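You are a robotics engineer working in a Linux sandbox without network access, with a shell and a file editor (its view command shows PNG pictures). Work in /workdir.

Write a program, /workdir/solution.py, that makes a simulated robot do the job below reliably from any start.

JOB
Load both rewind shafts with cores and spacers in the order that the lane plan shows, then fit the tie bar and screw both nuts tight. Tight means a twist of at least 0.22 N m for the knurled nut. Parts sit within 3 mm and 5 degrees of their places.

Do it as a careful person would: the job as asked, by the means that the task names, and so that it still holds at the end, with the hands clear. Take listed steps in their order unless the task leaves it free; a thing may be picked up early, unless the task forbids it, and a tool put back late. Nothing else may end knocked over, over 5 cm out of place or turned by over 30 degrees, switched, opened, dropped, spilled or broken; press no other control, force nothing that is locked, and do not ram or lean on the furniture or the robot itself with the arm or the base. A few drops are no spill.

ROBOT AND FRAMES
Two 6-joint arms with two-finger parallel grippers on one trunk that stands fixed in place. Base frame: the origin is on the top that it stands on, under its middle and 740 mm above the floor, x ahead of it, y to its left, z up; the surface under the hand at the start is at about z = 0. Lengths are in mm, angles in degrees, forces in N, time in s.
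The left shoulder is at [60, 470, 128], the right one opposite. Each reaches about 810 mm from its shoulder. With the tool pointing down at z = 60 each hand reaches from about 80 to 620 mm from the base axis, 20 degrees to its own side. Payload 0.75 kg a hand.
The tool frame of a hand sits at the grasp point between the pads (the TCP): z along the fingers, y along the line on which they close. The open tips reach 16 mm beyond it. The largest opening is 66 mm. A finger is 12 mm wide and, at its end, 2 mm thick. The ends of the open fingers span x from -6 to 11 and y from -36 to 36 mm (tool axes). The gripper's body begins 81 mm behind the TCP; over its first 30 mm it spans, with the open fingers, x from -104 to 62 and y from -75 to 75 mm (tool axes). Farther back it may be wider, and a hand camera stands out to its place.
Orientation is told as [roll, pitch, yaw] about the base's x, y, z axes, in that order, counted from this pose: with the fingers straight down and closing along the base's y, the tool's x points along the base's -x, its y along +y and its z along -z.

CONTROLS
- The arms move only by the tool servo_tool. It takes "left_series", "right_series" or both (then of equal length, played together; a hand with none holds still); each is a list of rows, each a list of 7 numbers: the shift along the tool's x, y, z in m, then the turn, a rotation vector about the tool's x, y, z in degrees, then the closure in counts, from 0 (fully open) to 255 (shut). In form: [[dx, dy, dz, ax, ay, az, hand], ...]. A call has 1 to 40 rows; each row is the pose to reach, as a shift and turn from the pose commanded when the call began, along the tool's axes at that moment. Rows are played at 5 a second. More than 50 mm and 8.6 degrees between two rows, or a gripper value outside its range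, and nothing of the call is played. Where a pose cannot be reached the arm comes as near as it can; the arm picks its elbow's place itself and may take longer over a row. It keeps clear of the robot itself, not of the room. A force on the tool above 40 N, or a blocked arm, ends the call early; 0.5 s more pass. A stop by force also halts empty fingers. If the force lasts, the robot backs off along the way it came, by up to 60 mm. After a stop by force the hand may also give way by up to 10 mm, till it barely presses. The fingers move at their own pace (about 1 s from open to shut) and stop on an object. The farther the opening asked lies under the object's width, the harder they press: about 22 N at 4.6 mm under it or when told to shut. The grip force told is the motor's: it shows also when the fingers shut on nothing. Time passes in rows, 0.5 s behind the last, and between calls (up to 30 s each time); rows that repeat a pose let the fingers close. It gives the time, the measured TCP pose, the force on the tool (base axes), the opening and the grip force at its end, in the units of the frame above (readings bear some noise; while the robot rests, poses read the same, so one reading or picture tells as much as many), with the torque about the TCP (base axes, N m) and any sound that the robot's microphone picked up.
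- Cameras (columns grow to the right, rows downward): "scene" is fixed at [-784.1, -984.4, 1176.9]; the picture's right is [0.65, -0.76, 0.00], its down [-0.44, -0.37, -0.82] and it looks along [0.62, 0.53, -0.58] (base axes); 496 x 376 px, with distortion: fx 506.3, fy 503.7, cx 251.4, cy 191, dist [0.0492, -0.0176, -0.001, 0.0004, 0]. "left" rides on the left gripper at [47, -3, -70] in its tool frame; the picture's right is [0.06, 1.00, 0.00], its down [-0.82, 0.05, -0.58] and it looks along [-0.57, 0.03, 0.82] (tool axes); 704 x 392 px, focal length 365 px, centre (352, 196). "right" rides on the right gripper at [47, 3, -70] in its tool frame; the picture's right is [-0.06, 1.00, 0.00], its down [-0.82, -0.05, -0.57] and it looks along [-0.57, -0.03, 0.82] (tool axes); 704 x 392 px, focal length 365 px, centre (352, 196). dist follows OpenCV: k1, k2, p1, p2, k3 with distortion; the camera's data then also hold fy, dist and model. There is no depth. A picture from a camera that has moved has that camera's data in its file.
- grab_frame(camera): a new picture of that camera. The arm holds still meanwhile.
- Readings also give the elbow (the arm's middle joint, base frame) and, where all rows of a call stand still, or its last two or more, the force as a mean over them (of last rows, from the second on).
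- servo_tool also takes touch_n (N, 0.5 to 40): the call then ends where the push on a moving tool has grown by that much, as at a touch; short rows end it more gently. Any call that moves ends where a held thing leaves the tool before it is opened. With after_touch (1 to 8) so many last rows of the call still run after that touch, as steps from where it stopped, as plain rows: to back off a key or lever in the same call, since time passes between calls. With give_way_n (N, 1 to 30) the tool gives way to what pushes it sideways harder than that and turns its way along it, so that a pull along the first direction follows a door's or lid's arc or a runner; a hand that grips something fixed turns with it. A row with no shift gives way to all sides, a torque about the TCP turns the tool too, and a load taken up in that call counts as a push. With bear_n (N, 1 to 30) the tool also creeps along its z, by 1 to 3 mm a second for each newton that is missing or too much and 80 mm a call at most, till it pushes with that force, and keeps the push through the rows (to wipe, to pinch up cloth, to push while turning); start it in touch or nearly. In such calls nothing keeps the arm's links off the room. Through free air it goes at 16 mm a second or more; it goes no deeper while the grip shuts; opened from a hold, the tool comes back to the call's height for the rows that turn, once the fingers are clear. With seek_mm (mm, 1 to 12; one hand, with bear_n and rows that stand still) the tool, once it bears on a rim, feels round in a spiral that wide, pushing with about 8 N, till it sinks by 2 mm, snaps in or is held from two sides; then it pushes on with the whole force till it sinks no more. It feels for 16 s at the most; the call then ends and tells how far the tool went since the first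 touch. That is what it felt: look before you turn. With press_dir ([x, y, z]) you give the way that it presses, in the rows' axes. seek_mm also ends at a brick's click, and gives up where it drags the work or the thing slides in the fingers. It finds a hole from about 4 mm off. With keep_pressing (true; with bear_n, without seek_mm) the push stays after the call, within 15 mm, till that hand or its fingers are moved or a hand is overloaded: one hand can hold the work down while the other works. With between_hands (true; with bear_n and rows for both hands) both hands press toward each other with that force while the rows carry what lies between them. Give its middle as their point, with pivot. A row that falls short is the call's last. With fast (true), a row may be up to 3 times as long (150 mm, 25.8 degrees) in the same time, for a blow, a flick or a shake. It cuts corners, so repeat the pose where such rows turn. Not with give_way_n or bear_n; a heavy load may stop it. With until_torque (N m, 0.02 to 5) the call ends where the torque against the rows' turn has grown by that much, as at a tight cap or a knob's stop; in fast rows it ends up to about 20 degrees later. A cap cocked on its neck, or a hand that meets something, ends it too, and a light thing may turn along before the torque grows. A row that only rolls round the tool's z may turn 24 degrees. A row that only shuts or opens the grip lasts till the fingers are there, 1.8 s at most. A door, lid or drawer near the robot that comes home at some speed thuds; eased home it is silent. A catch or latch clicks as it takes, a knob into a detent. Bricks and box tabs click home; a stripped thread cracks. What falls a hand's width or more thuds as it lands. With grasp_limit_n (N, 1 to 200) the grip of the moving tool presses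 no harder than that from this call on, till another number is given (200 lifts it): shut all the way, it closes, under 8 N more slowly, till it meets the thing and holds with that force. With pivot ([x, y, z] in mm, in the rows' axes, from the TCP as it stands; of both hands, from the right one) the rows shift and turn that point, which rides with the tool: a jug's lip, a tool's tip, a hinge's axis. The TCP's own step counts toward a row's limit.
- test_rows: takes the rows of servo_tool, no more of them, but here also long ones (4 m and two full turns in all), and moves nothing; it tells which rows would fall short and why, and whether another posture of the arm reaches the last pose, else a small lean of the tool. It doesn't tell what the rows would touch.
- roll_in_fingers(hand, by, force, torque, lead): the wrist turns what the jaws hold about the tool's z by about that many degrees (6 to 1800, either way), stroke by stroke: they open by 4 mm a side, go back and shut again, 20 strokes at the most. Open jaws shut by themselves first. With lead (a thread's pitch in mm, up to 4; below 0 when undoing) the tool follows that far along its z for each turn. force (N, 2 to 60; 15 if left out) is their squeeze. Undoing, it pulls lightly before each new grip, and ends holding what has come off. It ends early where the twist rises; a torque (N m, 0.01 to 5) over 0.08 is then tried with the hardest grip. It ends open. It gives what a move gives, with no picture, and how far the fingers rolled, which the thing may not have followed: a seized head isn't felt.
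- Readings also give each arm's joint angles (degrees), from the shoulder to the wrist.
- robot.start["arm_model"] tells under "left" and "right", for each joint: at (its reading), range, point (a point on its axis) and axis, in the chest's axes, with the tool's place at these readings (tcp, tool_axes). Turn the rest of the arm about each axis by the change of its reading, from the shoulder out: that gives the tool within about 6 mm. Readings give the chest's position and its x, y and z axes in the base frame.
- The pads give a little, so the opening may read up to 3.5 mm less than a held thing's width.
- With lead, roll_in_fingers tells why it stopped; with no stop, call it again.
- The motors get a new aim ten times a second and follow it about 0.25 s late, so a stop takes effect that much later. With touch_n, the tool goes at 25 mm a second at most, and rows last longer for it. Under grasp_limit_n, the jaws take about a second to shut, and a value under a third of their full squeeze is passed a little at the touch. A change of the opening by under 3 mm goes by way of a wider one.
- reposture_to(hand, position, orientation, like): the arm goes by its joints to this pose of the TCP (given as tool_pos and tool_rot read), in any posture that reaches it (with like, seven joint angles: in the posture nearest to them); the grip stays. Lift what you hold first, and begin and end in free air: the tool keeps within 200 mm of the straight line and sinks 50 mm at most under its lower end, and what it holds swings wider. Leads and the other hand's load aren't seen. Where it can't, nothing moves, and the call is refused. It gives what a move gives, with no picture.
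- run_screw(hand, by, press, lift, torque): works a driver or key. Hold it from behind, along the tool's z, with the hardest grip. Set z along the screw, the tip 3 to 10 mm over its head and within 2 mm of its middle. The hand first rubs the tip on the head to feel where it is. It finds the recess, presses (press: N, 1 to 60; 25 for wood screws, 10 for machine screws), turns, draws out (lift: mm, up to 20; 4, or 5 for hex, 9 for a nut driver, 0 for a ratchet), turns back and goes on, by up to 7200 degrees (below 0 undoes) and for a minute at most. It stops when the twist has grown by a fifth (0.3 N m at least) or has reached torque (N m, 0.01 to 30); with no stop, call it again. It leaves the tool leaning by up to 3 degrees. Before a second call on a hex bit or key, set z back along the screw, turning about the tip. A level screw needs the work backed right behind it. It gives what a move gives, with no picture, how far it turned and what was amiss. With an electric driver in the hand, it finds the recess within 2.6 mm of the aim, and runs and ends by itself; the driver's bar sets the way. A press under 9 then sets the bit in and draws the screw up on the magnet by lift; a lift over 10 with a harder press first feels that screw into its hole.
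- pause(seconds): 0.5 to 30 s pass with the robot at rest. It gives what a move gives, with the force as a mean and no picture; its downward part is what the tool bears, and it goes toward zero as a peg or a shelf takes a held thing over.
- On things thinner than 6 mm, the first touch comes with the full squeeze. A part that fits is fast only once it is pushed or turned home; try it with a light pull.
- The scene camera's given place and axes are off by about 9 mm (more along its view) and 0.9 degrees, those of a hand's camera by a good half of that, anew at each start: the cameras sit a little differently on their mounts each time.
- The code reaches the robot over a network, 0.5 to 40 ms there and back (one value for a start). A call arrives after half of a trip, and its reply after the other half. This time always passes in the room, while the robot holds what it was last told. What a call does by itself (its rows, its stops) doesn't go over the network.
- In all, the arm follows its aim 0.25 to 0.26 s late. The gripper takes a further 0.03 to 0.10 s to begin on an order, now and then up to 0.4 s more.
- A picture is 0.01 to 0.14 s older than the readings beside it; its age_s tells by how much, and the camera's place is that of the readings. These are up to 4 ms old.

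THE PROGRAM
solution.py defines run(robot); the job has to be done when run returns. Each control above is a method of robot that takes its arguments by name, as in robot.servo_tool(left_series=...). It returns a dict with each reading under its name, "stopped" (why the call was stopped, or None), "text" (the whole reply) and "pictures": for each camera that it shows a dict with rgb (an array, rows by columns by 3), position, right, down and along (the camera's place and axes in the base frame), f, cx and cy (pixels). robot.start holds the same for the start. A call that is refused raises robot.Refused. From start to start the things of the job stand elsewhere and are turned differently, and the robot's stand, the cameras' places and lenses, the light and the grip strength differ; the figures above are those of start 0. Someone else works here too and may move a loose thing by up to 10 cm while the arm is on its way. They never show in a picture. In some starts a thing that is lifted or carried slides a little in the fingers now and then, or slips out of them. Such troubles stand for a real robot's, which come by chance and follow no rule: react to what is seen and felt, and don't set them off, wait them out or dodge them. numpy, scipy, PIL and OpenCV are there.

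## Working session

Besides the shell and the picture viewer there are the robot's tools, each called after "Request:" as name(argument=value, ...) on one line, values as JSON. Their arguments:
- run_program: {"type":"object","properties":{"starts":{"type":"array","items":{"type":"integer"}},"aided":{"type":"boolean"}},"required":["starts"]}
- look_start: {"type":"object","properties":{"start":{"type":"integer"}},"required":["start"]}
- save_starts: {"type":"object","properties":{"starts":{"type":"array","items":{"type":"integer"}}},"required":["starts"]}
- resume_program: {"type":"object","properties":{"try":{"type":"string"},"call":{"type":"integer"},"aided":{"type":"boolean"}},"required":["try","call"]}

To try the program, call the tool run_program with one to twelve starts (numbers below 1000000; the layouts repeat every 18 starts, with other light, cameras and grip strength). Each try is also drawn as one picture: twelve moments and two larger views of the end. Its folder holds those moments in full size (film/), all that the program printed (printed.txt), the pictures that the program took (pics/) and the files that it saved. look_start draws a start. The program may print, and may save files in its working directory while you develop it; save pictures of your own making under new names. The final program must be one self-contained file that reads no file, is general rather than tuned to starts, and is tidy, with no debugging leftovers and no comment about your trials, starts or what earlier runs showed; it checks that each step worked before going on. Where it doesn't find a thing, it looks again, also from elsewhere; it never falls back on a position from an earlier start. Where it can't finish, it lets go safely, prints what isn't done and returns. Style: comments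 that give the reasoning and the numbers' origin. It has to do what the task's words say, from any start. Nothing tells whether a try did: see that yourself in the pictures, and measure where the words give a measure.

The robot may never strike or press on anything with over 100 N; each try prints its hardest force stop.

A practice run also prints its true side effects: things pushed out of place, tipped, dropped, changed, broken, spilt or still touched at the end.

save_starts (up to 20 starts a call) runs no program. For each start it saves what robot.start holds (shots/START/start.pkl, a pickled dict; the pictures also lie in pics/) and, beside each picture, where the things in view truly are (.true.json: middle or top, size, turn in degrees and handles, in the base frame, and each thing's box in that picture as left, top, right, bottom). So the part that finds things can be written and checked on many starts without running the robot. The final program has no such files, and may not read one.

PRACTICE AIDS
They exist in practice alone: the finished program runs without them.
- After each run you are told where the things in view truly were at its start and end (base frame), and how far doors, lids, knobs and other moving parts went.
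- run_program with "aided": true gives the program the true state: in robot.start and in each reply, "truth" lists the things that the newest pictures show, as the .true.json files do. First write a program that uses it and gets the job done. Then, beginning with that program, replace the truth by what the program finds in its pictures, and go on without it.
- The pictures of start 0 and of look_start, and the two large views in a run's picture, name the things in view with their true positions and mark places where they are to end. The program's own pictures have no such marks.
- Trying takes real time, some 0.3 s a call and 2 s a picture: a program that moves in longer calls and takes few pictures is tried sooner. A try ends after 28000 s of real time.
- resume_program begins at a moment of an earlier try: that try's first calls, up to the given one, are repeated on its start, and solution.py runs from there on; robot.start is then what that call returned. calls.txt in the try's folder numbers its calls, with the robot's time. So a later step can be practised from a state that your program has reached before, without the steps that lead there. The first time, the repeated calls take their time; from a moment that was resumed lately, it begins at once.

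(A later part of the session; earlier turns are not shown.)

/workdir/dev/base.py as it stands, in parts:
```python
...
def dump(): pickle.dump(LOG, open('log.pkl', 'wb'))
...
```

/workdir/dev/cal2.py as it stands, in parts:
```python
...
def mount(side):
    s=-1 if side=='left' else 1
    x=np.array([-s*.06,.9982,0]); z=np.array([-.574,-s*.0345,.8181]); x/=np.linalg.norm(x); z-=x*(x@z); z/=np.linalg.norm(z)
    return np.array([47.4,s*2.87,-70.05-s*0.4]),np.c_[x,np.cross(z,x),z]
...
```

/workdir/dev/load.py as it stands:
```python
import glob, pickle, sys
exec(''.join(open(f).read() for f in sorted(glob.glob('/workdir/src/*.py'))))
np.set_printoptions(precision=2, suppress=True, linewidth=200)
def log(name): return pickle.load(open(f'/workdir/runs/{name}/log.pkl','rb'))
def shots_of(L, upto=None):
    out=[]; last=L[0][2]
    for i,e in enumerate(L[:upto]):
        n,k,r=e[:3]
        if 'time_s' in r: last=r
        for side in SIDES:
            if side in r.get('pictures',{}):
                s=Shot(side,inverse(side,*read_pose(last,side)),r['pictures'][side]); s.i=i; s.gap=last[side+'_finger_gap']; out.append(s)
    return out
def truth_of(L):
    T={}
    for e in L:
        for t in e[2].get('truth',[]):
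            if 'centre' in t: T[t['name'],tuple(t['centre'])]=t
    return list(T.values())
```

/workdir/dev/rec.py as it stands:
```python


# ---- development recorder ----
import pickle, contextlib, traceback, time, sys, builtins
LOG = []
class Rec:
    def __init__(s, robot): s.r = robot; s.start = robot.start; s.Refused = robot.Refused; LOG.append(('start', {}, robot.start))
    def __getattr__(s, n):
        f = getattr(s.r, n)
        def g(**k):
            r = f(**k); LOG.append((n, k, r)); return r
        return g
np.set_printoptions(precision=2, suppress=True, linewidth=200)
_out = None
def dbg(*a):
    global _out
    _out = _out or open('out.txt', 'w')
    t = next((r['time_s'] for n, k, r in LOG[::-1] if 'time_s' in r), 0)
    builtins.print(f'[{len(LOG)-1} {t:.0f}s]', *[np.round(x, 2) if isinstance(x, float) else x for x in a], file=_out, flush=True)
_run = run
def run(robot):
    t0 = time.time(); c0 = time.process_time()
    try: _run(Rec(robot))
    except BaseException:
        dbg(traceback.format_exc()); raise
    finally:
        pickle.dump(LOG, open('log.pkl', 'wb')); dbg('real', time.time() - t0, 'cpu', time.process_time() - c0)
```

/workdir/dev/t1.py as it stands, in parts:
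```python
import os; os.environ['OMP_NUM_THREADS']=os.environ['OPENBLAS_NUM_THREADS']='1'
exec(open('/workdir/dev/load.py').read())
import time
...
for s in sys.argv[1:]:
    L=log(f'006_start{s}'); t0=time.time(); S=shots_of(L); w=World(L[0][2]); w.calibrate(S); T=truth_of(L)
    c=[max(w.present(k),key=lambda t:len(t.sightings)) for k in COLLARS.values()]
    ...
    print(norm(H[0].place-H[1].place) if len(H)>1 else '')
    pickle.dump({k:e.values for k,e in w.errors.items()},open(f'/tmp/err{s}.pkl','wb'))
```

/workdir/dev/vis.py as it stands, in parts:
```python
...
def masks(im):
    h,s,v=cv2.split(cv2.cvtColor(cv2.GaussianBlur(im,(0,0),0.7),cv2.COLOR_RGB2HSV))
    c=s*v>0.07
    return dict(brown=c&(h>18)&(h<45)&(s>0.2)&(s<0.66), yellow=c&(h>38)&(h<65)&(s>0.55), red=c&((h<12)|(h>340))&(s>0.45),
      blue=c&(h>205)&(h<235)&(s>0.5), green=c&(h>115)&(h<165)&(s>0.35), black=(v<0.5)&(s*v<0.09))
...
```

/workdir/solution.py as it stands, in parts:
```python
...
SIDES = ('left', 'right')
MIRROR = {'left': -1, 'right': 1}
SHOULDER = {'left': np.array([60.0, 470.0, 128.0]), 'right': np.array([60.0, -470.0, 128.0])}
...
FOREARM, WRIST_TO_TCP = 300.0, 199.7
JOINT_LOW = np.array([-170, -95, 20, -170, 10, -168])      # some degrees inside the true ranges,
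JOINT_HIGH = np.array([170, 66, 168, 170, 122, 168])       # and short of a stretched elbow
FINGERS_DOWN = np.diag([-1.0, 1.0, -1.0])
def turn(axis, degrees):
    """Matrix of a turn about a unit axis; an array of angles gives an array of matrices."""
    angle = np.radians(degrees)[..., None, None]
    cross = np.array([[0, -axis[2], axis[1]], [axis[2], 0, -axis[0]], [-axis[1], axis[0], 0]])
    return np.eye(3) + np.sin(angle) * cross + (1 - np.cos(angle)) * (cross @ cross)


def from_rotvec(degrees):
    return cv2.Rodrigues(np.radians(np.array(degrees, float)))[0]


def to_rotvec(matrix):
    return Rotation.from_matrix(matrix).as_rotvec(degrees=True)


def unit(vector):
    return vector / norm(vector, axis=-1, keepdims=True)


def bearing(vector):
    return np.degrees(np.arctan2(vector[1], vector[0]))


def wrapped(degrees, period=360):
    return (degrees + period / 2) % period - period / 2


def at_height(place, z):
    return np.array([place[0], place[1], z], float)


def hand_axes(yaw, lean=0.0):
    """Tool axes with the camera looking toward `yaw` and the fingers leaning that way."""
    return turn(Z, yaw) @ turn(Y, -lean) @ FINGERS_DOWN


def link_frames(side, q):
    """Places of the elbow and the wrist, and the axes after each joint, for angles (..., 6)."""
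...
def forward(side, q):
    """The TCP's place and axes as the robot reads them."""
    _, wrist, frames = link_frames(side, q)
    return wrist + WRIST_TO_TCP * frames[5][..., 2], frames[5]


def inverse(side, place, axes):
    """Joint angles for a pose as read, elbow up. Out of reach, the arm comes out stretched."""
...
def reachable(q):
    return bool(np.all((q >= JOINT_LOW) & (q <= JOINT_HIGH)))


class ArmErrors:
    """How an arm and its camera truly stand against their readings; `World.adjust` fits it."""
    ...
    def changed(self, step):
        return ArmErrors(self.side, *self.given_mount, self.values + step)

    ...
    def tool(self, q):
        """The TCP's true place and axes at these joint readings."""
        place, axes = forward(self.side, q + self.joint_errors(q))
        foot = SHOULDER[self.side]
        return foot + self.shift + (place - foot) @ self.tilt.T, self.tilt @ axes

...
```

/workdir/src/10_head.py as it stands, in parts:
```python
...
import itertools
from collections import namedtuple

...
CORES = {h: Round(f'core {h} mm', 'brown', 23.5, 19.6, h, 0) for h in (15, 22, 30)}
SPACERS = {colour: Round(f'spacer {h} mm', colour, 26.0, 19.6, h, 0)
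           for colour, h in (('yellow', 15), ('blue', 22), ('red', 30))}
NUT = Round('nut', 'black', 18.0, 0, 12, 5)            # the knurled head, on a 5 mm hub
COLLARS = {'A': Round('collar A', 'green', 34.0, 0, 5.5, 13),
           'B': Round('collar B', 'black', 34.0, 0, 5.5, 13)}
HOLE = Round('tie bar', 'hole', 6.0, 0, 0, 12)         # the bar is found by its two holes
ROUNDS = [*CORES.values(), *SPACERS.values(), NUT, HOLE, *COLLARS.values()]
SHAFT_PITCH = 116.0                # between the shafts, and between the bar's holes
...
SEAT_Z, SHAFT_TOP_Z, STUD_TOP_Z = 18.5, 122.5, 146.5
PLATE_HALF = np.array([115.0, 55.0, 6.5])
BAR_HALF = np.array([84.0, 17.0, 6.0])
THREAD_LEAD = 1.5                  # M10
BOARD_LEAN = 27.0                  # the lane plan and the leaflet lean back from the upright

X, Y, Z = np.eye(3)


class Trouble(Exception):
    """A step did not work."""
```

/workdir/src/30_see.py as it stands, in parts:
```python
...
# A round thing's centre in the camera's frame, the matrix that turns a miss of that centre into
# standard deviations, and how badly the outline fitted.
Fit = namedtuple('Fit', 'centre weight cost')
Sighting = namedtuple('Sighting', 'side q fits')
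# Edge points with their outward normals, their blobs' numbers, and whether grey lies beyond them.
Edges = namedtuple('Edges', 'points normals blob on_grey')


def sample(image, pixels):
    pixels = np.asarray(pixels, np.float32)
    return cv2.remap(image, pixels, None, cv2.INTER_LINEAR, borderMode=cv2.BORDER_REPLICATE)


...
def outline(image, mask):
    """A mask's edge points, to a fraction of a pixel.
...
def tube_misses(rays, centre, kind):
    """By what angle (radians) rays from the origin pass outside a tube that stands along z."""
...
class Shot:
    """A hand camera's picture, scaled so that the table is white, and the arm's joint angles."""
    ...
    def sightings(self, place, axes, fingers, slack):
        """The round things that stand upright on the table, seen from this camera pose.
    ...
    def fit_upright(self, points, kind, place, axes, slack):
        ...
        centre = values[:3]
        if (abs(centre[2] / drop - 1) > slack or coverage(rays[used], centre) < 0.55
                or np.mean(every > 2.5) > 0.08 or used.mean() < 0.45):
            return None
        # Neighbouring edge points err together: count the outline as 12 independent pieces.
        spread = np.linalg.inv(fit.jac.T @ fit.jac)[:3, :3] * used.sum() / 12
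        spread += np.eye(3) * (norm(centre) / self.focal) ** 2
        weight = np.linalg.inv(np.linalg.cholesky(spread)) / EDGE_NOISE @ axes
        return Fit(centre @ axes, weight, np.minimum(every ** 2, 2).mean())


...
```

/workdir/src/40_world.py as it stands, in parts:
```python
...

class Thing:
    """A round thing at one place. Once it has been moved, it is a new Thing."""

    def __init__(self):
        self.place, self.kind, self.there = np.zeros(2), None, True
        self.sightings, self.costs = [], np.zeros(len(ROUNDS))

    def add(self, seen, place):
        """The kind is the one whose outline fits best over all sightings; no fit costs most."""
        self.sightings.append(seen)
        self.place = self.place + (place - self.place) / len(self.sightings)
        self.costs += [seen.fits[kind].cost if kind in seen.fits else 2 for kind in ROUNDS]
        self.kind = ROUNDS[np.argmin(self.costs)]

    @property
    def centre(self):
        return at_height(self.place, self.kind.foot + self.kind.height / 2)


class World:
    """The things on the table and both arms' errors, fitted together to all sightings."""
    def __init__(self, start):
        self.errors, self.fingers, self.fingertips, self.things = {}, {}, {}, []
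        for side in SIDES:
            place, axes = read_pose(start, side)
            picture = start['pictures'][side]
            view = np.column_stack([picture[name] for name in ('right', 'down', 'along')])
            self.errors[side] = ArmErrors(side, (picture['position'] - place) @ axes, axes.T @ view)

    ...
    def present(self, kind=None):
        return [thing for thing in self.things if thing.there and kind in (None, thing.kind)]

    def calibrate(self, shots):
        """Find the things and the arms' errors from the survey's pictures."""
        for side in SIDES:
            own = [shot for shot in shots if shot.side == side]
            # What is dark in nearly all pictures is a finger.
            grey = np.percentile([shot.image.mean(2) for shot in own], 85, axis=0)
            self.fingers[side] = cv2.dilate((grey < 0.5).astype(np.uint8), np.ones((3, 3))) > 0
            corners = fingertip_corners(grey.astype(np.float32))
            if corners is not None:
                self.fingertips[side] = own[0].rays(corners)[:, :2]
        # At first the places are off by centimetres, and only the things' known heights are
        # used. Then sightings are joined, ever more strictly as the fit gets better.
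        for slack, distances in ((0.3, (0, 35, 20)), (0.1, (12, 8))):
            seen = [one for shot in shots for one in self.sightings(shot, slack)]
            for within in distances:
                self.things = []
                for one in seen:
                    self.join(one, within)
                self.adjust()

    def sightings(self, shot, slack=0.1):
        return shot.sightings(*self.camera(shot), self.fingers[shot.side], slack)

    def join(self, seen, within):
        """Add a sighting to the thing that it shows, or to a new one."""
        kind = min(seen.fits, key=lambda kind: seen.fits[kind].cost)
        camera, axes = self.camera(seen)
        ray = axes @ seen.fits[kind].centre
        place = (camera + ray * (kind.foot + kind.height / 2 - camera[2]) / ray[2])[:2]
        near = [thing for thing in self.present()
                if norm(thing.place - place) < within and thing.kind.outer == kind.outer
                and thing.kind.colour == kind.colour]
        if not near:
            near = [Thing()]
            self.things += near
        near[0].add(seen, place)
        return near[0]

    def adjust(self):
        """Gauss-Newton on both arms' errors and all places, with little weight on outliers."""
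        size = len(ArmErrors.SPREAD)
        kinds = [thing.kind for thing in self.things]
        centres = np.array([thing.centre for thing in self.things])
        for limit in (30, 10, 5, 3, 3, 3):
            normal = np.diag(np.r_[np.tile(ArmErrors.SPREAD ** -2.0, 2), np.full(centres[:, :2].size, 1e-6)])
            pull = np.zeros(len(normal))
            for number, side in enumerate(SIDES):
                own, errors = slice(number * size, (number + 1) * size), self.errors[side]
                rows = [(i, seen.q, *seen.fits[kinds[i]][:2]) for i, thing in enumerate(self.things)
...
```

View /workdir/pics/a.png

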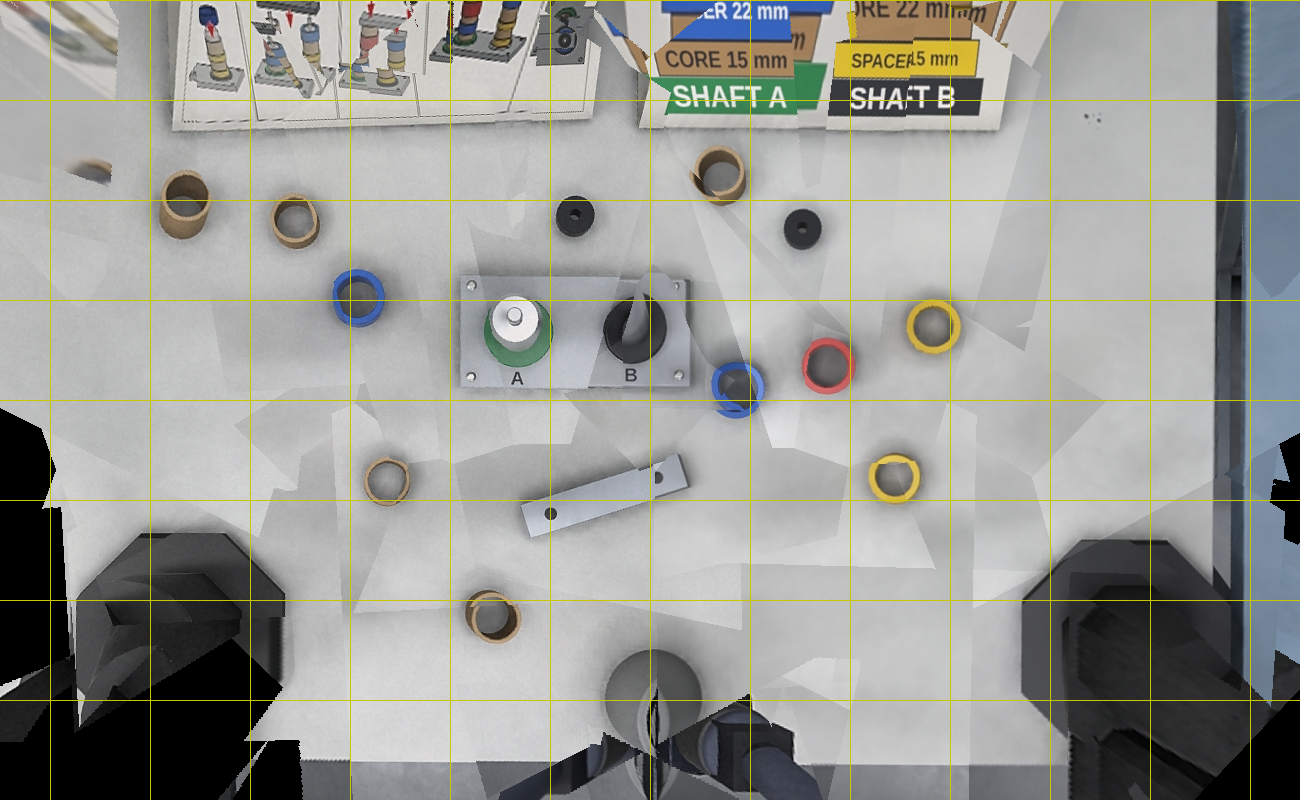

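```bash
cd /workdir && python3 - <<'E'
p='src/30_see.py'; s=open(p).read()
s=s.replace('''        return Fit(centre @ axes, weight, np.minimum(every ** 2, 2).mean())
''','''        return Fit(centre @ axes, weight, np.maximum(2 - every ** 2, 0).sum())

    def fit_held(self, kind, mount, grip):
        """How a ring or nut lies in the fingers, fitted from how it lay. None if it isn't seen."""
        edges = outline(self.image, self.masks[kind.colour])

        def misses(values, pixels):
            axes = hand_axes(0, values[3])
            return self.focal * tube_misses(self.rays(pixels) @ (axes @ mount[1]).T,
                                            axes @ (values[:3] - mount[0]), kind)

        values = before = np.r_[grip.centre, grip.lean]
        for gate in (50, 20, 6, 2):
            now = misses(values, edges.points)
            used = (np.abs(now) < gate) & (misses(values, edges.points + edges.normals) > now + 0.9)
            if used.sum() < 100:
                return None
            values = least_squares(
                lambda values: np.r_[misses(values, edges.points[used]),
                                     (values - before) * [0.2, 1, 0.5, 0.3]],
                values, loss='soft_l1', ftol=1e-4).x
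        dbg('held', kind.name, before, values, used.sum(), misses(values, edges.points[used]).std())  # DEV
        return Grip(values[:3], values[3])

    def colours_at(self, points, place, axes):
        """For each colour, whether it shows at these points, seen from this camera pose."""
        pixels = self.pixels((points - place) @ axes)
        inside = ((pixels > 0) & (pixels < self.image.shape[1::-1])).all(-1)
        return {colour: inside & (sample(mask.astype(np.float32), pixels) > 0.5)
                for colour, mask in self.masks.items()}
''')
s=s.replace("and how badly the outline fitted.\nFit = namedtuple('Fit', 'centre weight cost')","and how much of the outline speaks for it.\nFit = namedtuple('Fit', 'centre weight support')")
s=s.replace("Edges = namedtuple('Edges', 'points normals blob on_grey')\n","""Edges = namedtuple('Edges', 'points normals blob on_grey')
# A held part's centre in the tool's frame, and the hand's lean at which the part is level.
Grip = namedtuple('Grip', 'centre lean')
""")
open(p,'w').write(s)
p='src/40_world.py'; s=open(p).read()
s=s.replace("self.sightings, self.costs = [], np.zeros(len(ROUNDS))","self.sightings, self.support = [], Counter()")
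s=s.replace('''fits best over all sightings; no fit costs most."""''','''has most support over all sightings."""''')
s=s.replace('''        self.costs += [seen.fits[kind].cost if kind in seen.fits else 2 for kind in ROUNDS]
        self.kind = ROUNDS[np.argmin(self.costs)]
''','''        self.support.update({kind: fit.support for kind, fit in seen.fits.items()})
        self.kind = max(self.support, key=self.support.get)
''')
s=s.replace("kind = min(seen.fits, key=lambda kind: seen.fits[kind].cost)","kind = max(seen.fits, key=lambda kind: seen.fits[kind].support)")
s=s.replace('''        for side in SIDES:
            place, axes = read_pose(start, side)''','''        self.collars = {}
        for side in SIDES:
            place, axes = read_pose(start, side)''')
s=s.replace('''                self.adjust()

''','''                self.adjust()
        self.things = [thing for thing in self.things if len(thing.sightings) > 1]
        pairs = self.pairs(*COLLARS.values())
        self.collars = dict(zip(COLLARS, pairs[0])) if pairs else {}

    def pairs(self, first, second):
        """Pairs of things as far apart as the shafts, the best seen first."""
        pairs = [(a, b) for a in self.present(first) for b in self.present(second)
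                 if abs(norm(a.place - b.place) - SHAFT_PITCH) < 3]
        return sorted(pairs, key=lambda pair: -min(len(thing.sightings) for thing in pair))

    def parts(self, kind):
        """The loose parts of a kind. If no core is of this height, any core may turn out to be."""
        if kind is HOLE:
            return [Part(kind, (a.place + b.place) / 2, lengthwise(a, b), (a, b))
                    for a, b in self.pairs(HOLE, HOLE)]
        things = self.present(kind) or [thing for thing in self.present() if kind in thing.support]
        return [Part(kind, thing.place, ALL_ROUND, (thing,)) for thing in things]

    def take_in(self, shot):
        """Add what a picture taken with the hand open shows. Gives the things seen."""
        seen = []
        for one in self.sightings(shot):
            kind, place = self.locate(one)
            if kind in COLLARS.values() or distance(self.plate(), at_height(place, 0)) > 12:
                seen.append(self.join(one, 3))
        self.adjust()
        return seen

''',1)
a=s.index('    def join('); b=s.index('        near = [thing')
s=s[:a]+'''    def locate(self, seen):
        """What a sighting most likely shows, and where on the table."""
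        kind = max(seen.fits, key=lambda kind: seen.fits[kind].support)
        camera, axes = self.camera(seen)
        ray = axes @ seen.fits[kind].centre
        return kind, (camera + ray * (kind.foot + kind.height / 2 - camera[2]) / ray[2])[:2]

    def join(self, seen, within):
        """Add a sighting to the thing that it shows, or to a new one."""
        kind, place = self.locate(seen)
'''+s[b:]
s=s.replace('''

class Thing:''','''
ALL_ROUND = range(-180, 180, 15)

# A loose part, the yaws at which a hand can grip it, and the round things that it is known by.
Part = namedtuple('Part', 'kind place yaws things')
# Something in the way: a box turned by `yaw`, grown sideways by `radius`, from the table to `top`.
Block = namedtuple('Block', 'place radius top half yaw', defaults=((0, 0), 0))


def lengthwise(a, b):
    yaw = bearing(a.place - b.place)
    return yaw, yaw + 180


def distance(block, points):
    flat = np.abs((points[..., :2] - block.place) @ turn(Z, block.yaw)[:2, :2]) - block.half
    return np.maximum(norm(np.maximum(flat, 0), axis=-1) - block.radius, points[..., 2] - block.top)


class Thing:''',1)
s=s.rstrip()+'''

    def plate(self):
        a, b = self.collars.values()
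        return Block((a.place + b.place) / 2, 0, PLATE_Z, PLATE_HALF, lengthwise(a, b)[0])

    def blocks(self, but=()):
        """All that a hand must keep off, but for these things."""
        blocks = [self.plate(), Block((0, 0), 50, 130), Block((-15, 0), 35, 600)]     # the mast
        for side in SIDES:
            blocks += [Block(SHOULDER[side][:2], 112, 20), Block(SHOULDER[side][:2], 85, 170)]
        for collar in self.collars.values():
            blocks += [Block(collar.place, 26, SHAFT_TOP_Z + 12), Block(collar.place, 12, STUD_TOP_Z)]
        for bar in self.parts(HOLE):
            if bar.things[0] not in but:
                blocks.append(Block(bar.place, 0, HOLE.foot, BAR_HALF[:2], bar.yaws[0]))
        return blocks + [Block(thing.place, thing.kind.outer, thing.kind.foot + thing.kind.height)
                         for thing in self.present() if thing not in but]


def find_header(world, shots):
    """The middle of the lane plan's green "SHAFT A" field, and the yaw that faces the board."""
    best, found = 60, None
    for shot in shots:
        place, axes = world.camera(shot)
        edges = outline(shot.image, shot.masks['green'])
        for blob in np.unique(edges.blob):
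            rays = shot.rays(edges.points[edges.blob == blob]) @ axes.T
            flat = place[:2] + rays[:, :2] / rays[:, 2:] * (HEADER_Z - place[2])
            middle, sides, angle = cv2.minAreaRect(flat.astype(np.float32))
            miss = abs(max(sides) - HEADER_WIDTH - 10)       # the slanting view adds some length
            if miss < best and 25 < min(sides) < 70 and rays[:, 2].max() < 0:
                best = miss
                found = at_height(middle, HEADER_Z), wrapped(angle + 90 * (sides[0] > sides[1]), 180)
    return found


def read_lanes(shot, camera, header, yaw):
    """The rings of each shaft from the bottom up. None unless both columns fill their shafts."""
    _, left, up = (turn(Z, yaw) @ turn(Y, BOARD_LEAN)).T
    rise, aside = np.mgrid[5:215, -40:41:2]
    names = ['brown', *SPACERS]
    lanes = {}
    for name, column in (('A', 0), ('B', -COLUMN_PITCH)):
        shown = shot.colours_at(header + rise[..., None] * up + (column + aside[..., None]) * left,
                                *camera)
        shares = np.array([shown[colour].mean(1) for colour in names])
        rows = np.where(shares.max(0) > 0.1, shares.argmax(0), -1)
        lanes[name] = []
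        for colour, field in itertools.groupby(rows):
            height = len(list(field)) / PLAN_SCALE
            if colour >= 0 and height > 8:
                lanes[name].append(SPACERS.get(names[colour])
                                   or CORES[min(CORES, key=lambda h: abs(h - height))])
                dbg(name, names[colour], height)  # DEV
        if abs(sum(ring.height for ring in lanes[name]) - (SHAFT_TOP_Z - SEAT_Z)) > 2:
            return None
    return lanes


'''
open(p,'w').write(s)
p='src/10_head.py'; s=open(p).read()
s=s.replace("import namedtuple","import Counter, namedtuple").replace("PLATE_HALF = np.array([115.0, 55.0, 6.5])","PLATE_HALF, PLATE_Z = (115.0, 55.0), 13.0")
s=s.replace("from the upright\n","""from the upright
HEADER_WIDTH, HEADER_Z = 148.0, 29.0       # the field under the lane plan's first column
COLUMN_PITCH, PLAN_SCALE = 165.0, 1.65     # a ring is drawn 1.65 times as high as it is
""")
open(p,'w').write(s)
E
cat > src/50_arm.py <<'E'
# ---------------------------------------------------------------------------------------------
# Moving an arm
# ---------------------------------------------------------------------------------------------

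OPEN, SHUT = 0, 255
PINCH = np.array([3.5, 0.0, 15.0])     # the fingers toe in, so they grip here, at their tips
WRIST = np.array([0.0, 0.0, -WRIST_TO_TCP])
TRAVEL_Z = 195.0                       # the tallest ring then hangs 28 mm over the studs


class Arm:
    """One arm, moved by joint angles, with its friction allowed for.

    A joint stays put till its command has run ahead by `drag`, and hangs off it by `hang`.
    Both begin at what the readings show on average, and are learnt further in each free move.
    """

    def __init__(self, robot, side, world):
        self.robot, self.side, self.world = robot, side, world
        self.hang = np.array([0.0, 0.3, 0.0, 0.0, 0.65, 0.0])
        self.drag = np.array([0.2, 0.8, 0.4, 0.3, 0.2, 0.3])
        self.doubt = np.array([np.diag([0.1, drag ** 2 / 4]) for drag in self.drag])
        self.heading = np.zeros(6)         # which way each joint last went, from -1 to 1
        self.grip = OPEN
        self.read(robot.start)
        # At the start the hand is told to point straight down, and the wrist hangs off that.
        wrist = link_frames(side, self.q)[1]
        yaw = 5 * round(robot.start[f'{side}_tool_rot'][2] / 5)
        self.command = inverse(side, wrist - WRIST_TO_TCP * Z, hand_axes(yaw))

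    def read(self, reply):
        self.reply = reply
        self.q = inverse(self.side, *read_pose(reply, self.side))
        self.gap = reply[f'{self.side}_finger_gap']

    @property
    def errors(self):
        return self.world.errors[self.side]

    def pose(self, point=PINCH):
        """Where this point of the tool truly is, and the tool's axes."""
        place, axes = self.errors.tool(self.q)
        return place + axes @ point, axes

    def joints(self, place, axes, point=PINCH):
        return self.errors.joints(place - axes @ point, axes)

    def play(self, commands, **options):
        """Play joint commands as rows. False if the call ended early."""
        place, axes = forward(self.side, self.command)
        places, turns = forward(self.side, np.array(commands))
        rows = np.c_[(places - place) @ axes / 1000, to_rotvec(axes.T @ turns)]
        rows = [[*row, self.grip] for row in rows.tolist()]
        self.read(self.robot.servo_tool(**{f'{self.side}_series': rows}, **options))
        whole = not self.reply['stopped'] and 'out of reach' not in self.reply['text']
        if not whole: dbg('STOPPED', self.reply['stopped'], [l for l in self.reply['text'].split('\n') if not l.startswith(('left_', 'right_', 'chest'))])  # DEV
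        self.command = np.array(commands[-1]) if whole else self.q.copy()
        return whole

    def follow(self, path, speed=35.0, free=True):
        """Go through these joint angles at `speed` mm a row. False if it was stopped."""
        stops, last, before = [self.command], self.q, self.q
        for q in path:
            self.heading = np.clip(self.heading + (q - last) / 0.04, -1, 1)
            stops.append(q - self.hang + self.drag * self.heading)
            last = q
        stops = np.clip(stops, JOINT_LOW - 6, JOINT_HIGH + 3)
        places, turns = forward(self.side, stops)
        angles = norm(to_rotvec(turns[:-1].transpose(0, 2, 1) @ turns[1:]), axis=1)
        # A row may turn 8.6 degrees. The last rows are short, so that nothing overshoots.
        cost = np.r_[0, np.cumsum(np.maximum(norm(np.diff(places, axis=0), axis=1) / speed,
                                             angles / 7.5) + 1e-6)]
        steps = np.r_[np.ones(int(cost[-1] + 0.2)), 0.6, 0.25, 0]
        marks = np.cumsum(steps) / steps.sum() * cost[-1]
        rows = np.array([np.interp(marks, cost, column) for column in stops.T]).T
        # 22 rows keep a call's rotation vectors under half a turn.
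        for part in np.array_split(rows, -(-len(rows) // 22)):
            if not self.play(part):
                return False
        if free:
            self.learn_friction(min(norm(last - before) / 30, 1))
        return True

    def learn_friction(self, change):
        """One Kalman step on: reading - command = hang - drag * heading, read to 0.1 degrees.

        `change` tells, from 0 to 1, how far the posture has changed, and with it both values.
        """
        for j, doubt in enumerate(self.doubt):
            doubt += np.diag([0.03 + 0.5 * change, (0.05 + 0.15 * change) * self.drag[j]]) ** 2
            terms = np.array([1.0, -self.heading[j]])
            miss = self.q[j] - self.command[j] - terms @ (self.hang[j], self.drag[j])
            gain = doubt @ terms / (0.1 ** 2 + terms @ doubt @ terms)
            self.hang[j] += gain[0] * miss
            self.drag[j] = np.clip(self.drag[j] + gain[1] * miss, 0.05, 1.5)
            doubt -= np.outer(gain, terms @ doubt)

    def line(self, start, end, point=PINCH):
        """Joint angles along the straight line between two poses, every 5 mm or 3 degrees."""
        turned = to_rotvec(end[1] @ start[1].T)
        count = int(max(norm(end[0] - start[0]) / 5, norm(turned) / 3)) + 2
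        return [self.joints(start[0] + share * (end[0] - start[0]),
                            from_rotvec(share * turned) @ start[1], point)
                for share in np.linspace(0, 1, count)[1:]]

    def move(self, place, axes=None, point=PINCH, speed=25.0, free=True):
        """Bring a point of the tool straight to a place; with no axes the hand doesn't turn."""
        start = self.pose(point)
        end = place, start[1] if axes is None else axes
        return self.follow(self.line(start, end, point), speed, free)

    def aloft(self, place, axes):
        """This pose at travelling height, leaning outward where the elbow would be stretched."""
        place = at_height(place, max(place[2], TRAVEL_Z))
        across = unit(np.cross(place - SHOULDER[self.side], Z))
        for _ in range(40):
            if self.joints(place, axes)[2] < 35:
                axes = turn(across, 1) @ axes
        return place, axes

    def travel(self, place, axes):
        """Go up, over the shafts and straight down to a pose. False if it was stopped."""
        start, over = self.aloft(*self.pose()), self.aloft(place, axes)
        path, end = self.line(self.pose(), start), self.joints(*over)
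        for q in np.linspace(path[-1], end, int(np.abs(end - path[-1]).max() / 3) + 2)[1:]:
            tcp, turned = self.errors.tool(q)
            dip = max(TRAVEL_Z - (tcp + turned @ PINCH)[2], 0)
            path.append(self.errors.joints(tcp + dip * Z, turned))
        return self.follow(path) and (place[2] >= TRAVEL_Z or self.move(place, axes))

    def settle(self, place, axes, point=PINCH, within=0.5):
        """Bring a point of the tool to within `within` of the upright through a place.

        The wrist's joints stick least and have short levers, so they make up the last 2 mm alone.
        """
        for n in range(8):
            here, turned = self.pose(point)
            dbg('  settle', n, here - place, to_rotvec(turned @ axes.T), self.hang, self.drag)  # DEV
            level = abs(here[2] - place[2]) < 1.2
            off = np.abs(to_rotvec(turned @ axes.T))
            if level and norm((here - place)[:2]) < within and all(off < (0.9, 0.9, within)):
                return True
            wrist = self.pose(WRIST)[0]
            tilt = np.degrees(np.cross(unit(axes @ (point - WRIST)),
                                       unit(at_height(place, here[2]) - wrist)))
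            if level and norm(tilt) < 0.6:
                whole = self.follow([self.joints(wrist, from_rotvec(tilt) @ axes, WRIST)])
            else:
                whole = self.move(place, axes, point, speed=15)
            if not whole:
                return False
        return norm(self.pose(point)[0] - place) < 2.5

    def set_grip(self, closure):
        """The fingers take a second, and may begin half a second late."""
        self.grip = closure
        self.play([self.command] * 6)

    def shoot(self):
        return Shot(self.side, self.q, self.robot.grab_frame(camera=self.side)['pictures'][self.side])


def read_pose(reply, side):
    angles = Rotation.from_euler('xyz', reply[f'{side}_tool_rot'], degrees=True)
    return np.array(reply[f'{side}_tool_pos']), angles.as_matrix() @ FINGERS_DOWN


# ---------------------------------------------------------------------------------------------
# Choosing how a hand stands
# ---------------------------------------------------------------------------------------------

def hand_points():
    """Points all over the open hand, from the pinch, in the tool's axes."""
    points = []
    for low, high in (((-22, -75, -111), (22, 75, -81)),        # the fingers' rail
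                      ((-33, -40, -200), (33, 40, -81)),        # the motor and the wrist
                      ((-104, -21, -140), (-33, 21, -100)),     # the bracket in front
                      ((33, -10, -90), (62, 10, -68))):         # the camera
        points += itertools.product(*(np.linspace(a, b, int((b - a) / 16) + 2)
                                      for a, b in zip(low, high)))
    for z in np.linspace(-80, 16, 9):                           # the fingers taper to their tips
        back, front, outer = (np.interp(z, (-40, 16), ends) for ends in ((-25, -3), (25, 10), (57, 36)))
        points += itertools.product(np.linspace(back, front, 3), (-outer, -33, 33, outer), [z])
    return np.array(points) - PINCH


HAND = hand_points()


def best_stance(arm, places, yaws, lean, blocks):
    """The cost and yaw of the best way to have the pinch at all these places, the lowest first."""
    # The boards stand at least 50 mm behind any part, and lean away from it.
    board_x = max(places[0][0] + 48, 470)
    best = np.inf, None
    for yaw in yaws:
        axes = hand_axes(yaw, lean)
        postures = [arm.joints(place, axes) for place in places]
        if not all(map(reachable, postures)):
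            continue
        _, _, elbow, twist, pitch, roll = postures[-1]
        cost = (lean / 8 + max(50 - elbow, 0) / 8 + abs(twist) / 30 + (roll / 120) ** 2
                + max(pitch - 112, 30 - pitch, 0) / 5)
        if cost < best[0]:
            points = places[0] + HAND @ axes.T
            before_boards = ([board_x, 0, 0] - points) @ turn(Y, BOARD_LEAN)[:, 0]
            room = min(before_boards.min(), *(distance(block, points).min() for block in blocks))
            if room > 4:
                best = min(best, (cost + max(22 - room, 0) ** 2 / 60, yaw))
    return best


E
cat > src/60_job.py <<'E'
# ---------------------------------------------------------------------------------------------
# The job
# ---------------------------------------------------------------------------------------------

# Where the left hand looks from (x, y, z, yaw, lean); the right hand does the mirror image. The
# views cover all that an arm reaches twice over, and turn the wrist enough to show its errors.
SURVEY = ((340, 360, 290, -150, 0), (380, 180, 290, -135, 0), (320, 240, 290, -75, -12),
          (180, 270, 290, -90, -12), (290, 130, 200, -55, 20), (330, 90, 200, -100, 0),
          (200, 120, 290, -15, -12), (180, 240, 290, 0, -12), (300, 270, 250, 0, 15),
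          (340, 150, 290, 70, -12), (320, 200, 290, 95, -12), (260, 510, 290, -30, -12))
PARKED = (260, 510, 290, -30, -12)
LEANS = (0, 8, 16, 24, 32, 40)
ATTEMPTS = 8


def grip_height(kind):
    """The pinch's height over a part's foot: deep enough to hold, and clear of the table."""
    return 5.0 if kind is HOLE else 8.0 if kind is NUT else max(kind.height - 14.0, 6.0)


def centre_height(kind):
    return BAR_HALF[2] if kind is HOLE else kind.foot + kind.height / 2


class Job:
    def __init__(self, robot):
        self.robot = robot
        self.world = World(robot.start)
        self.arms = [Arm(robot, side, self.world) for side in SIDES]
        self.arm = self.arms[1]                    # the one at work; the other one is parked

    # ----- Looking -----

    def use(self, arm):
        if arm is not self.arm:
            self.view(*PARKED)
            arm.read(self.arm.reply)
            self.arm = arm

    def go(self, place, axes):
        if not (self.arm.travel(place, axes) or self.arm.travel(place, axes)):
            raise Trouble(f'the {self.arm.side} arm was stopped on its way')

    def view(self, x, y, z, yaw, lean):
        own = -MIRROR[self.arm.side]
        self.go(np.array([x, own * y, z], float), hand_axes(own * yaw, lean))

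    def survey(self, aside=0):
        """Pictures of the whole table; `aside` turns all views by that many degrees."""
        for arm in self.arms:
            self.use(arm)
            for x, y, z, yaw, lean in SURVEY:
                self.view(x, y, z, yaw + aside, lean)
                yield arm.shoot()

    def get_bearings(self):
        """Survey the table and read the lane plan."""
        shots = []
        for aside in (0, 15, -15):
            shots += self.survey(aside)
            self.world.calibrate(shots)
            header = find_header(self.world, shots)
            if self.world.collars and header:
                break
        else:
            raise Trouble('the shafts or the lane plan are not to be seen')
        dbg([(t.kind.name, t.place.round(1).tolist(), len(t.sightings)) for t in self.world.things])  # DEV
        for back, aside in ((290, 0), (250, 30), (320, -30)):
            middle, yaw = header
            place = at_height(middle + turn(Z, yaw) @ (-back, aside - COLUMN_PITCH / 2, 0), 250)
            self.use(self.arms[int(place[1] < 0)])
            self.go(place, hand_axes(yaw, 17))
            shots.append(self.arm.shoot())
            header = find_header(self.world, shots)
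            lanes = read_lanes(shots[-1], self.world.camera(shots[-1]), *header)
            if lanes:
                return lanes
        raise Trouble('the lane plan could not be read')

    def look(self):
        return self.world.take_in(self.arm.shoot())

    def search(self, kind, near=None):
        """Look for a part not yet known: all round a place if one is given, else everywhere."""
        known = set(self.world.things)
        for shot in self.survey(10) if near is None else self.look_round(near):
            self.world.take_in(shot)
            if any(set(part.things) - known for part in self.world.parts(kind)):
                return

    def look_round(self, near):
        outward = bearing(near[:2] - SHOULDER[self.arm.side][:2])
        for aside in (0, 35, -35, 90, -90):
            for back, lean in ((120, -5), (190, 5)):
                axes = hand_axes(outward + aside, lean)
                place = at_height(near, 270) - back * turn(Z, outward + aside) @ X
                if reachable(self.arm.joints(place, axes)) and 130 < place[0] < 470:
                    self.go(place, axes)
                    yield self.arm.shoot()
                    break

    # ----- Fetching a part -----

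    def plan(self, kind, goals, yaws):
        """The cheapest way to take a part of this kind: (part, arm, yaw, lean, yaw at the goal).

        `goals` lists the ways to finish, each as a cost and the places that the pinch must reach.
        The last value is None where the part must first be put down nearer to the goal.
        """
        options = []
        for arm, lean in itertools.product(self.arms, LEANS):
            put = 30, None
            for extra, places in goals if lean == 0 or kind is not NUT else ():
                cost, yaw = best_stance(arm, places, yaws, lean, self.goal_blocks(places[0]))
                put = min(put, (cost + extra, yaw), key=lambda option: option[0])
            for part in self.world.parts(kind):
                places = [at_height(part.place, z) for z in (grip_height(kind), 45)]
                cost, yaw = best_stance(arm, places, part.yaws, lean, self.world.blocks(part.things))
                doubt = 2 / min(len(thing.sightings) for thing in part.things)
                options.append((cost + put[0] + doubt, part, arm, yaw, lean, put[1]))
        cost, *plan = min(options, key=lambda option: option[0])
        dbg('plan', kind.name, cost, plan[0].place, plan[1].side, plan[2:])  # DEV
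        if cost == np.inf:
            raise Trouble(f'no hand can get at the {kind.name}')
        return plan

    def goal_blocks(self, place):
        """What is in the way at a place on the fixture. The fingers pass the shaft under them."""
        return [block for block in self.world.blocks()
                if norm(block.place - place[:2]) > 5 or block.top == STUD_TOP_Z]

    def fetch(self, kind, goals, yaws):
        """Get a part into a hand that can bring it to its goal. Gives its Grip and the yaw there."""
        for _ in range(ATTEMPTS):
            if not self.world.parts(kind):
                self.search(kind)
            if not self.world.parts(kind):
                raise Trouble(f'no {kind.name} is to be seen')
            part, arm, yaw, lean, goal_yaw = self.plan(kind, goals, yaws)
            self.use(arm)
            grip = self.pick(part, yaw, lean)
            if grip and goal_yaw is not None:
                return grip, goal_yaw
            if grip:
                self.put_down(kind, grip, goals[0][1][0])
        raise Trouble(f'the {kind.name} could not be gripped')

    def pick(self, part, yaw, lean):
        """Grip a part where it lies. None if it has been moved or the fingers miss it."""
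        arm, kind, axes = self.arm, part.kind, hand_axes(yaw, lean)
        top = kind.foot + kind.height
        # The camera looks ahead, so the hand stands back a little to see the whole part.
        self.go(at_height(part.place, top + 45) - 12 * turn(Z, yaw) @ X, axes)
        seen = [thing for thing in self.look() if thing in part.things]
        if not seen:
            dbg('NOT THERE', [(t.kind.name, t.place) for t in self.world.things[-2:]])  # DEV
            self.forget(part)
            if all(norm(other.place - part.place) > 130 for other in self.world.parts(kind)):
                self.search(kind, part.place)
        if not seen or seen[0].kind is not kind:
            return None
        middle = np.mean([thing.place for thing in part.things], axis=0)
        # A nut has to lie on the axis about which the wrist will turn it.
        point = PINCH * (0, 0, 1) if kind is NUT else PINCH
        place = at_height(middle, grip_height(kind))
        if not (arm.settle(at_height(middle, top + 10), axes, point, within=1.5)
                and arm.settle(place, axes, point, within=0.5 if kind is NUT else 0.8)):
            return None
        arm.set_grip(SHUT)
        self.forget(part)
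        tcp, axes = arm.pose(np.zeros(3))
        centre = (at_height(middle, centre_height(kind)) - tcp) @ axes
        dbg('gripped', arm.gap, centre)  # DEV
        if not self.holds(kind):
            self.lost(kind)
            return None
        return Grip(centre * (1, 0, 1), np.degrees(np.arctan2(-axes[2, 0], -axes[2, 2])))

    def forget(self, part):
        for thing in part.things:
            thing.there = False

    def holds(self, kind):
        """The pads give, so the opening may read 3.5 mm under the part's width."""
        return -5.5 < self.arm.gap - 2 * (BAR_HALF[1] if kind is HOLE else kind.outer) < 2

    def lost(self, kind):
        dbg('LOST', self.arm.gap)  # DEV
        self.arm.set_grip(OPEN)
        self.search(kind, self.arm.pose()[0])

    def put_down(self, kind, grip, goal):
        """Put the held part on a free spot where the arm nearest to `goal` can take it upright."""
        arm, blocks = self.arm, self.world.blocks()
        taker = min(self.arms, key=lambda other: norm(goal - SHOULDER[other.side]))
        options = []
        for spot in itertools.product(range(130, 420, 25), range(-300, 301, 25)):
            places = [at_height(spot, z) for z in (grip_height(kind), 60)]
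            ends = places[0] + np.outer((-60, 0, 60), Y) * (kind is HOLE)
            room = min(distance(block, ends).min() for block in blocks)
            if room > 40 and taker.joints(places[1], hand_axes(0))[2] > 40:
                options.append((norm(places[0] - goal) / 10 - min(room, 75), places))
        for _, places in sorted(options, key=lambda option: option[0]):
            cost, yaw = best_stance(arm, places, (-90, 90) if kind is HOLE else ALL_ROUND,
                                    grip.lean, blocks)
            if cost < abs(grip.lean) / 8 + 4:
                break
        else:
            raise Trouble(f'there is no room to put the {kind.name} down')
        axes, place = hand_axes(yaw, grip.lean), at_height(places[0], centre_height(kind))
        dbg('put down', place, yaw)  # DEV
        self.go(place + 35 * Z - axes @ (grip.centre - PINCH), axes)
        arm.settle(place + 8 * Z, axes, grip.centre, within=3)
        arm.move(place, None, grip.centre, speed=5, free=False)
        arm.set_grip(OPEN)
        self.search(kind, place)

    # ----- Rings -----

    def load_ring(self, kind, shaft, foot):
        """Slide a ring down a shaft, till its foot is at the height `foot`."""
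        for _ in range(ATTEMPTS):
            axis = self.world.collars[shaft].place
            # The stud would meet the palm before the lowest rings are home: they slide the rest.
            lowest = max(foot + grip_height(kind) + 2, STUD_TOP_Z - 88)
            goals = [(0, [at_height(axis, z) for z in (lowest, STUD_TOP_Z + 10)])]
            grip, yaw = self.fetch(kind, goals, ALL_ROUND)
            arm = self.arm
            self.go(at_height(axis, TRAVEL_Z), hand_axes(yaw, grip.lean))
            if not self.holds(kind):
                self.lost(kind)
                continue
            grip = arm.shoot().fit_held(kind, arm.errors.mount, grip) or grip
            axes, axis = hand_axes(yaw, grip.lean), self.world.collars[shaft].place
            arm.settle(at_height(axis, SHAFT_TOP_Z + 8 + kind.height / 2), axes, grip.centre)
            below_pinch = (axes @ (PINCH - grip.centre))[2]
            end = at_height(axis, max(lowest - below_pinch, foot + kind.height / 2 + 1))
            arm.move(end, None, grip.centre, speed=8, free=False)
            dbg('lowered', arm.pose(grip.centre)[0] - end, arm.reply[f'{arm.side}_force'], arm.gap)  # DEV
            arm.set_grip(OPEN)
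            top = self.ring_top(kind, shaft)
            dbg('TOP', top, 'wanted', foot + kind.height)  # DEV
            return

    def ring_top(self, kind, shaft):
        """How high this ring's colour reaches up the shaft's near side. None if it isn't there."""
        arm, axis = self.arm, self.world.collars[shaft].place
        yaw = bearing(axis - SHOULDER[arm.side][:2])
        self.go(at_height(axis, TRAVEL_Z) - 90 * turn(Z, yaw) @ X, hand_axes(yaw, 0))
        shot = arm.shoot()
        self.world.take_in(shot)
        camera = self.world.camera(shot)
        near = at_height(axis + kind.inner * unit(camera[0][:2] - axis), 0)
        heights = np.arange(STUD_TOP_Z, SEAT_Z, -0.5)
        shown = shot.colours_at((near + np.outer(heights, Z))[None], *camera)[kind.colour][0]
        solid = np.flatnonzero(np.convolve(shown, np.ones(10), 'valid') == 10)
        return heights[solid[0]] if len(solid) else None


def run(robot):
    job = Job(robot)
    lanes = job.get_bearings()
    for level in range(5):
        for shaft, rings in lanes.items():
            job.load_ring(rings[level], shaft, SEAT_Z + sum(ring.height for ring in rings[:level]))
    job.view(*PARKED)
    pickle.dump(job_state(job), open('state.pkl', 'wb'))  # DEV
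E
cat >> dev/rec.py <<'E'
def job_state(job):
    w = job.world
    return dict(err={k: (e.given_mount, e.values) for k, e in w.errors.items()}, fingers=w.fingers, tips=w.fingertips,
        things=[(t.place, t.there, [(s.side, s.q, {ROUNDS.index(k): tuple(f) for k, f in s.fits.items()}) for s in t.sightings]) for t in w.things],
        collars={k: w.things.index(t) for k, t in w.collars.items()}, arm=job.arms.index(job.arm), call=len(LOG) - 1,
        arms=[{k: np.copy(getattr(a, k)) for k in ('hang', 'drag', 'doubt', 'heading', 'command')} for a in job.arms])
def restore(job, S):
    w = job.world; w.errors = {k: ArmErrors(k, *m, v) for k, (m, v) in S['err'].items()}; w.fingers = S['fingers']; w.fingertips = S['tips']; w.things = []
    for place, there, ss in S['things']:
        t = Thing(); w.things.append(t)
        for side, q, fits in ss: t.add(Sighting(side, q, {ROUNDS[k]: Fit(*f) for k, f in fits.items()}), place)
        t.there = there
    w.collars = {k: w.things[i] for k, i in S['collars'].items()}; job.arm = job.arms[S['arm']]
    for a, d in zip(job.arms, S['arms']): a.__dict__.update(d)
E
cat > dev/build.sh <<'E'
#!/bin/bash
# build.sh dev|final [extra file]
cd /workdir
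if [ "$1" = final ]; then cat src/*.py | grep -v '# DEV$' > solution.py; else cat src/*.py $2 dev/rec.py > solution.py; fi
python3 -m py_compile solution.py && wc -l solution.py
E
chmod +x dev/build.sh; dev/build.sh dev
echo 'def dbg(*a): print(*a)' >> dev/load.py
cat > dev/t3.py <<'E'
exec(open('/workdir/dev/load.py').read())
out=[]
def dbg(*a): out.append(f'{a[1][0]}{a[2]:.1f}')
for s in (1,2,3,4,5,6,8,9,10,11,12,13):
    L=log(f'006_start{s}'); S=shots_of(L); w=World(L[0][2]); out.clear()
    for k,v in pickle.load(open(f'/tmp/err{s}.pkl','rb')).items(): w.errors[k]=w.errors[k].changed(v)
    h=find_header(w,S); t=[t for t in truth_of(L) if 'lane' in t['name']][0]
    r=read_lanes(S[-4],w.camera(S[-4]),*h); print(s,h[0][:2]-t['centre'][:2],round(h[1],1),t['yaw'],bool(r),' '.join(out))
E
python3 dev/t3.py
```

```text
1163 solution.py
1 [-86.99  81.62] 0.0 -90.0 True b15.2 b23.0 b14.5 r30.9 b21.8 y15.8 b23.0 y14.5 b30.3 b21.8
2 [-87.62  83.02] 3.2 -87.0 True b15.2 b23.0 b14.5 r30.9 b21.8 y15.8 b23.0 y15.2 b29.7 b21.8
3 [-77.7  81.4] 0.0 -90.0 True b14.5 b21.8 b14.5 r30.9 b21.8 y15.8 b21.8 y14.5 b29.1 b21.2
4 [-78.49  85.53] 0.8 -89.0 True b14.5 b22.4 b14.5 r30.3 b21.8 y16.4 b22.4 y15.2 b29.7 b21.8
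5 [-85.73  76.08] 5.5 -85.0 False b15.2 b22.4 b15.2 r30.3 b21.8 b8.5 b11.5 b8.5
6 [-79.76  87.04] 0.0 -90.0 False b14.5 b22.4 b14.5 r13.9 r13.3 b20.6
8 [-79.35  74.21] -0.5 -90.0 True b13.9 b22.4 b14.5 r30.9 b21.2 y15.8 b22.4 y15.2 b29.7 b21.8
9 [-82.62  68.63] 4.8 -85.0 False b14.5 b22.4 b14.5 r30.9 b21.2 y15.8 b22.4 y15.8 b29.7 b12.1 b9.1
10 [-81.1   80.54] -1.1 -90.0 False b14.5 b9.1 b12.7 b14.5 r13.3 r13.9 b21.8
11 [-82.56  75.14] 1.1 -89.0 True b14.5 b22.4 b15.2 r30.3 b21.8 y15.8 b22.4 y15.2 b29.7 b21.8
12 [-80.86  81.57] -0.3 -90.0 False b14.5 b23.0 b14.5 r30.9 b21.2 y14.5 b29.7 b9.1 b12.1
13 [-80.04  94.05] 0.3 -90.0 False b13.9 b8.5 b9.1 b13.9 r12.7 r13.3 b21.8
```

```bash
cd /workdir && python3 - <<'E'
p='src/40_world.py'; s=open(p).read()
s=s.replace("np.mgrid[5:215, -40:41:2]","np.mgrid[5:215, -60:61:2]")
s=s.replace('''        rows = np.where(shares.max(0) > 0.1, shares.argmax(0), -1)
        lanes[name] = []
        for colour, field in itertools.groupby(rows):
            height = len(list(field)) / PLAN_SCALE
            if colour >= 0 and height > 8:
''','''        rows = np.flatnonzero(shares.max(0) > 0.15)
        lanes[name] = []
        for colour, field in itertools.groupby(rows, key=lambda row: shares[:, row].argmax()):
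            height = (np.ptp(list(field)) + 1) / PLAN_SCALE
            if height > 8:
''')
open(p,'w').write(s)
E
python3 dev/t3.py; dev/build.sh dev; wc -l src/*
```

```text
1 [-86.99  81.62] 0.0 -90.0 True b15.2 b23.0 b14.5 r30.9 b21.8 y15.8 b23.0 y15.2 b29.7 b21.8
2 [-87.62  83.02] 3.2 -87.0 True b15.2 b23.0 b14.5 r30.9 b21.8 y15.2 b23.0 y15.2 b29.7 b21.8
3 [-77.7  81.4] 0.0 -90.0 True b14.5 b21.8 b14.5 r30.9 b21.8 y15.8 b21.8 y14.5 b29.1 b21.8
4 [-78.49  85.53] 0.8 -89.0 True b14.5 b22.4 b14.5 r30.3 b21.8 y15.8 b22.4 y15.2 b29.7 b21.2
5 [-85.73  76.08] 5.5 -85.0 False b14.5 b22.4 b14.5 r30.3 b21.8 y14.5 b27.9 b21.2
6 [-79.76  87.04] 0.0 -90.0 True b14.5 b22.4 b14.5 r30.3 b20.6 y15.8 b22.4 y15.2 b29.7 b21.8
8 [-79.35  74.21] -0.5 -90.0 True b13.9 b22.4 b14.5 r30.9 b21.2 y15.8 b22.4 y15.2 b29.7 b21.8
9 [-82.62  68.63] 4.8 -85.0 True b14.5 b22.4 b14.5 r30.9 b21.2 y15.8 b22.4 y15.8 b29.7 b21.8
10 [-81.1   80.54] -1.1 -90.0 True b14.5 b21.8 b14.5 r30.9 b21.2 y15.8 b22.4 y15.2 b30.3 b21.8
11 [-82.56  75.14] 1.1 -89.0 True b14.5 b22.4 b14.5 r30.3 b21.8 y15.8 b22.4 y15.2 b29.7 b21.8
12 [-80.86  81.57] -0.3 -90.0 False b14.5 b22.4 b14.5 r30.9 b21.2 b21.8 y14.5 b29.7 b21.8
13 [-80.04  94.05] 0.3 -90.0 True b13.9 b21.8 b13.9 r30.3 b21.8 y15.8 b22.4 y15.8 b29.7 b21.8
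1163 solution.py
   51 src/10_head.py
  138 src/20_kin.py
  216 src/30_see.py
  239 src/40_world.py
  211 src/50_arm.py
  267 src/60_job.py
 1122 total
```

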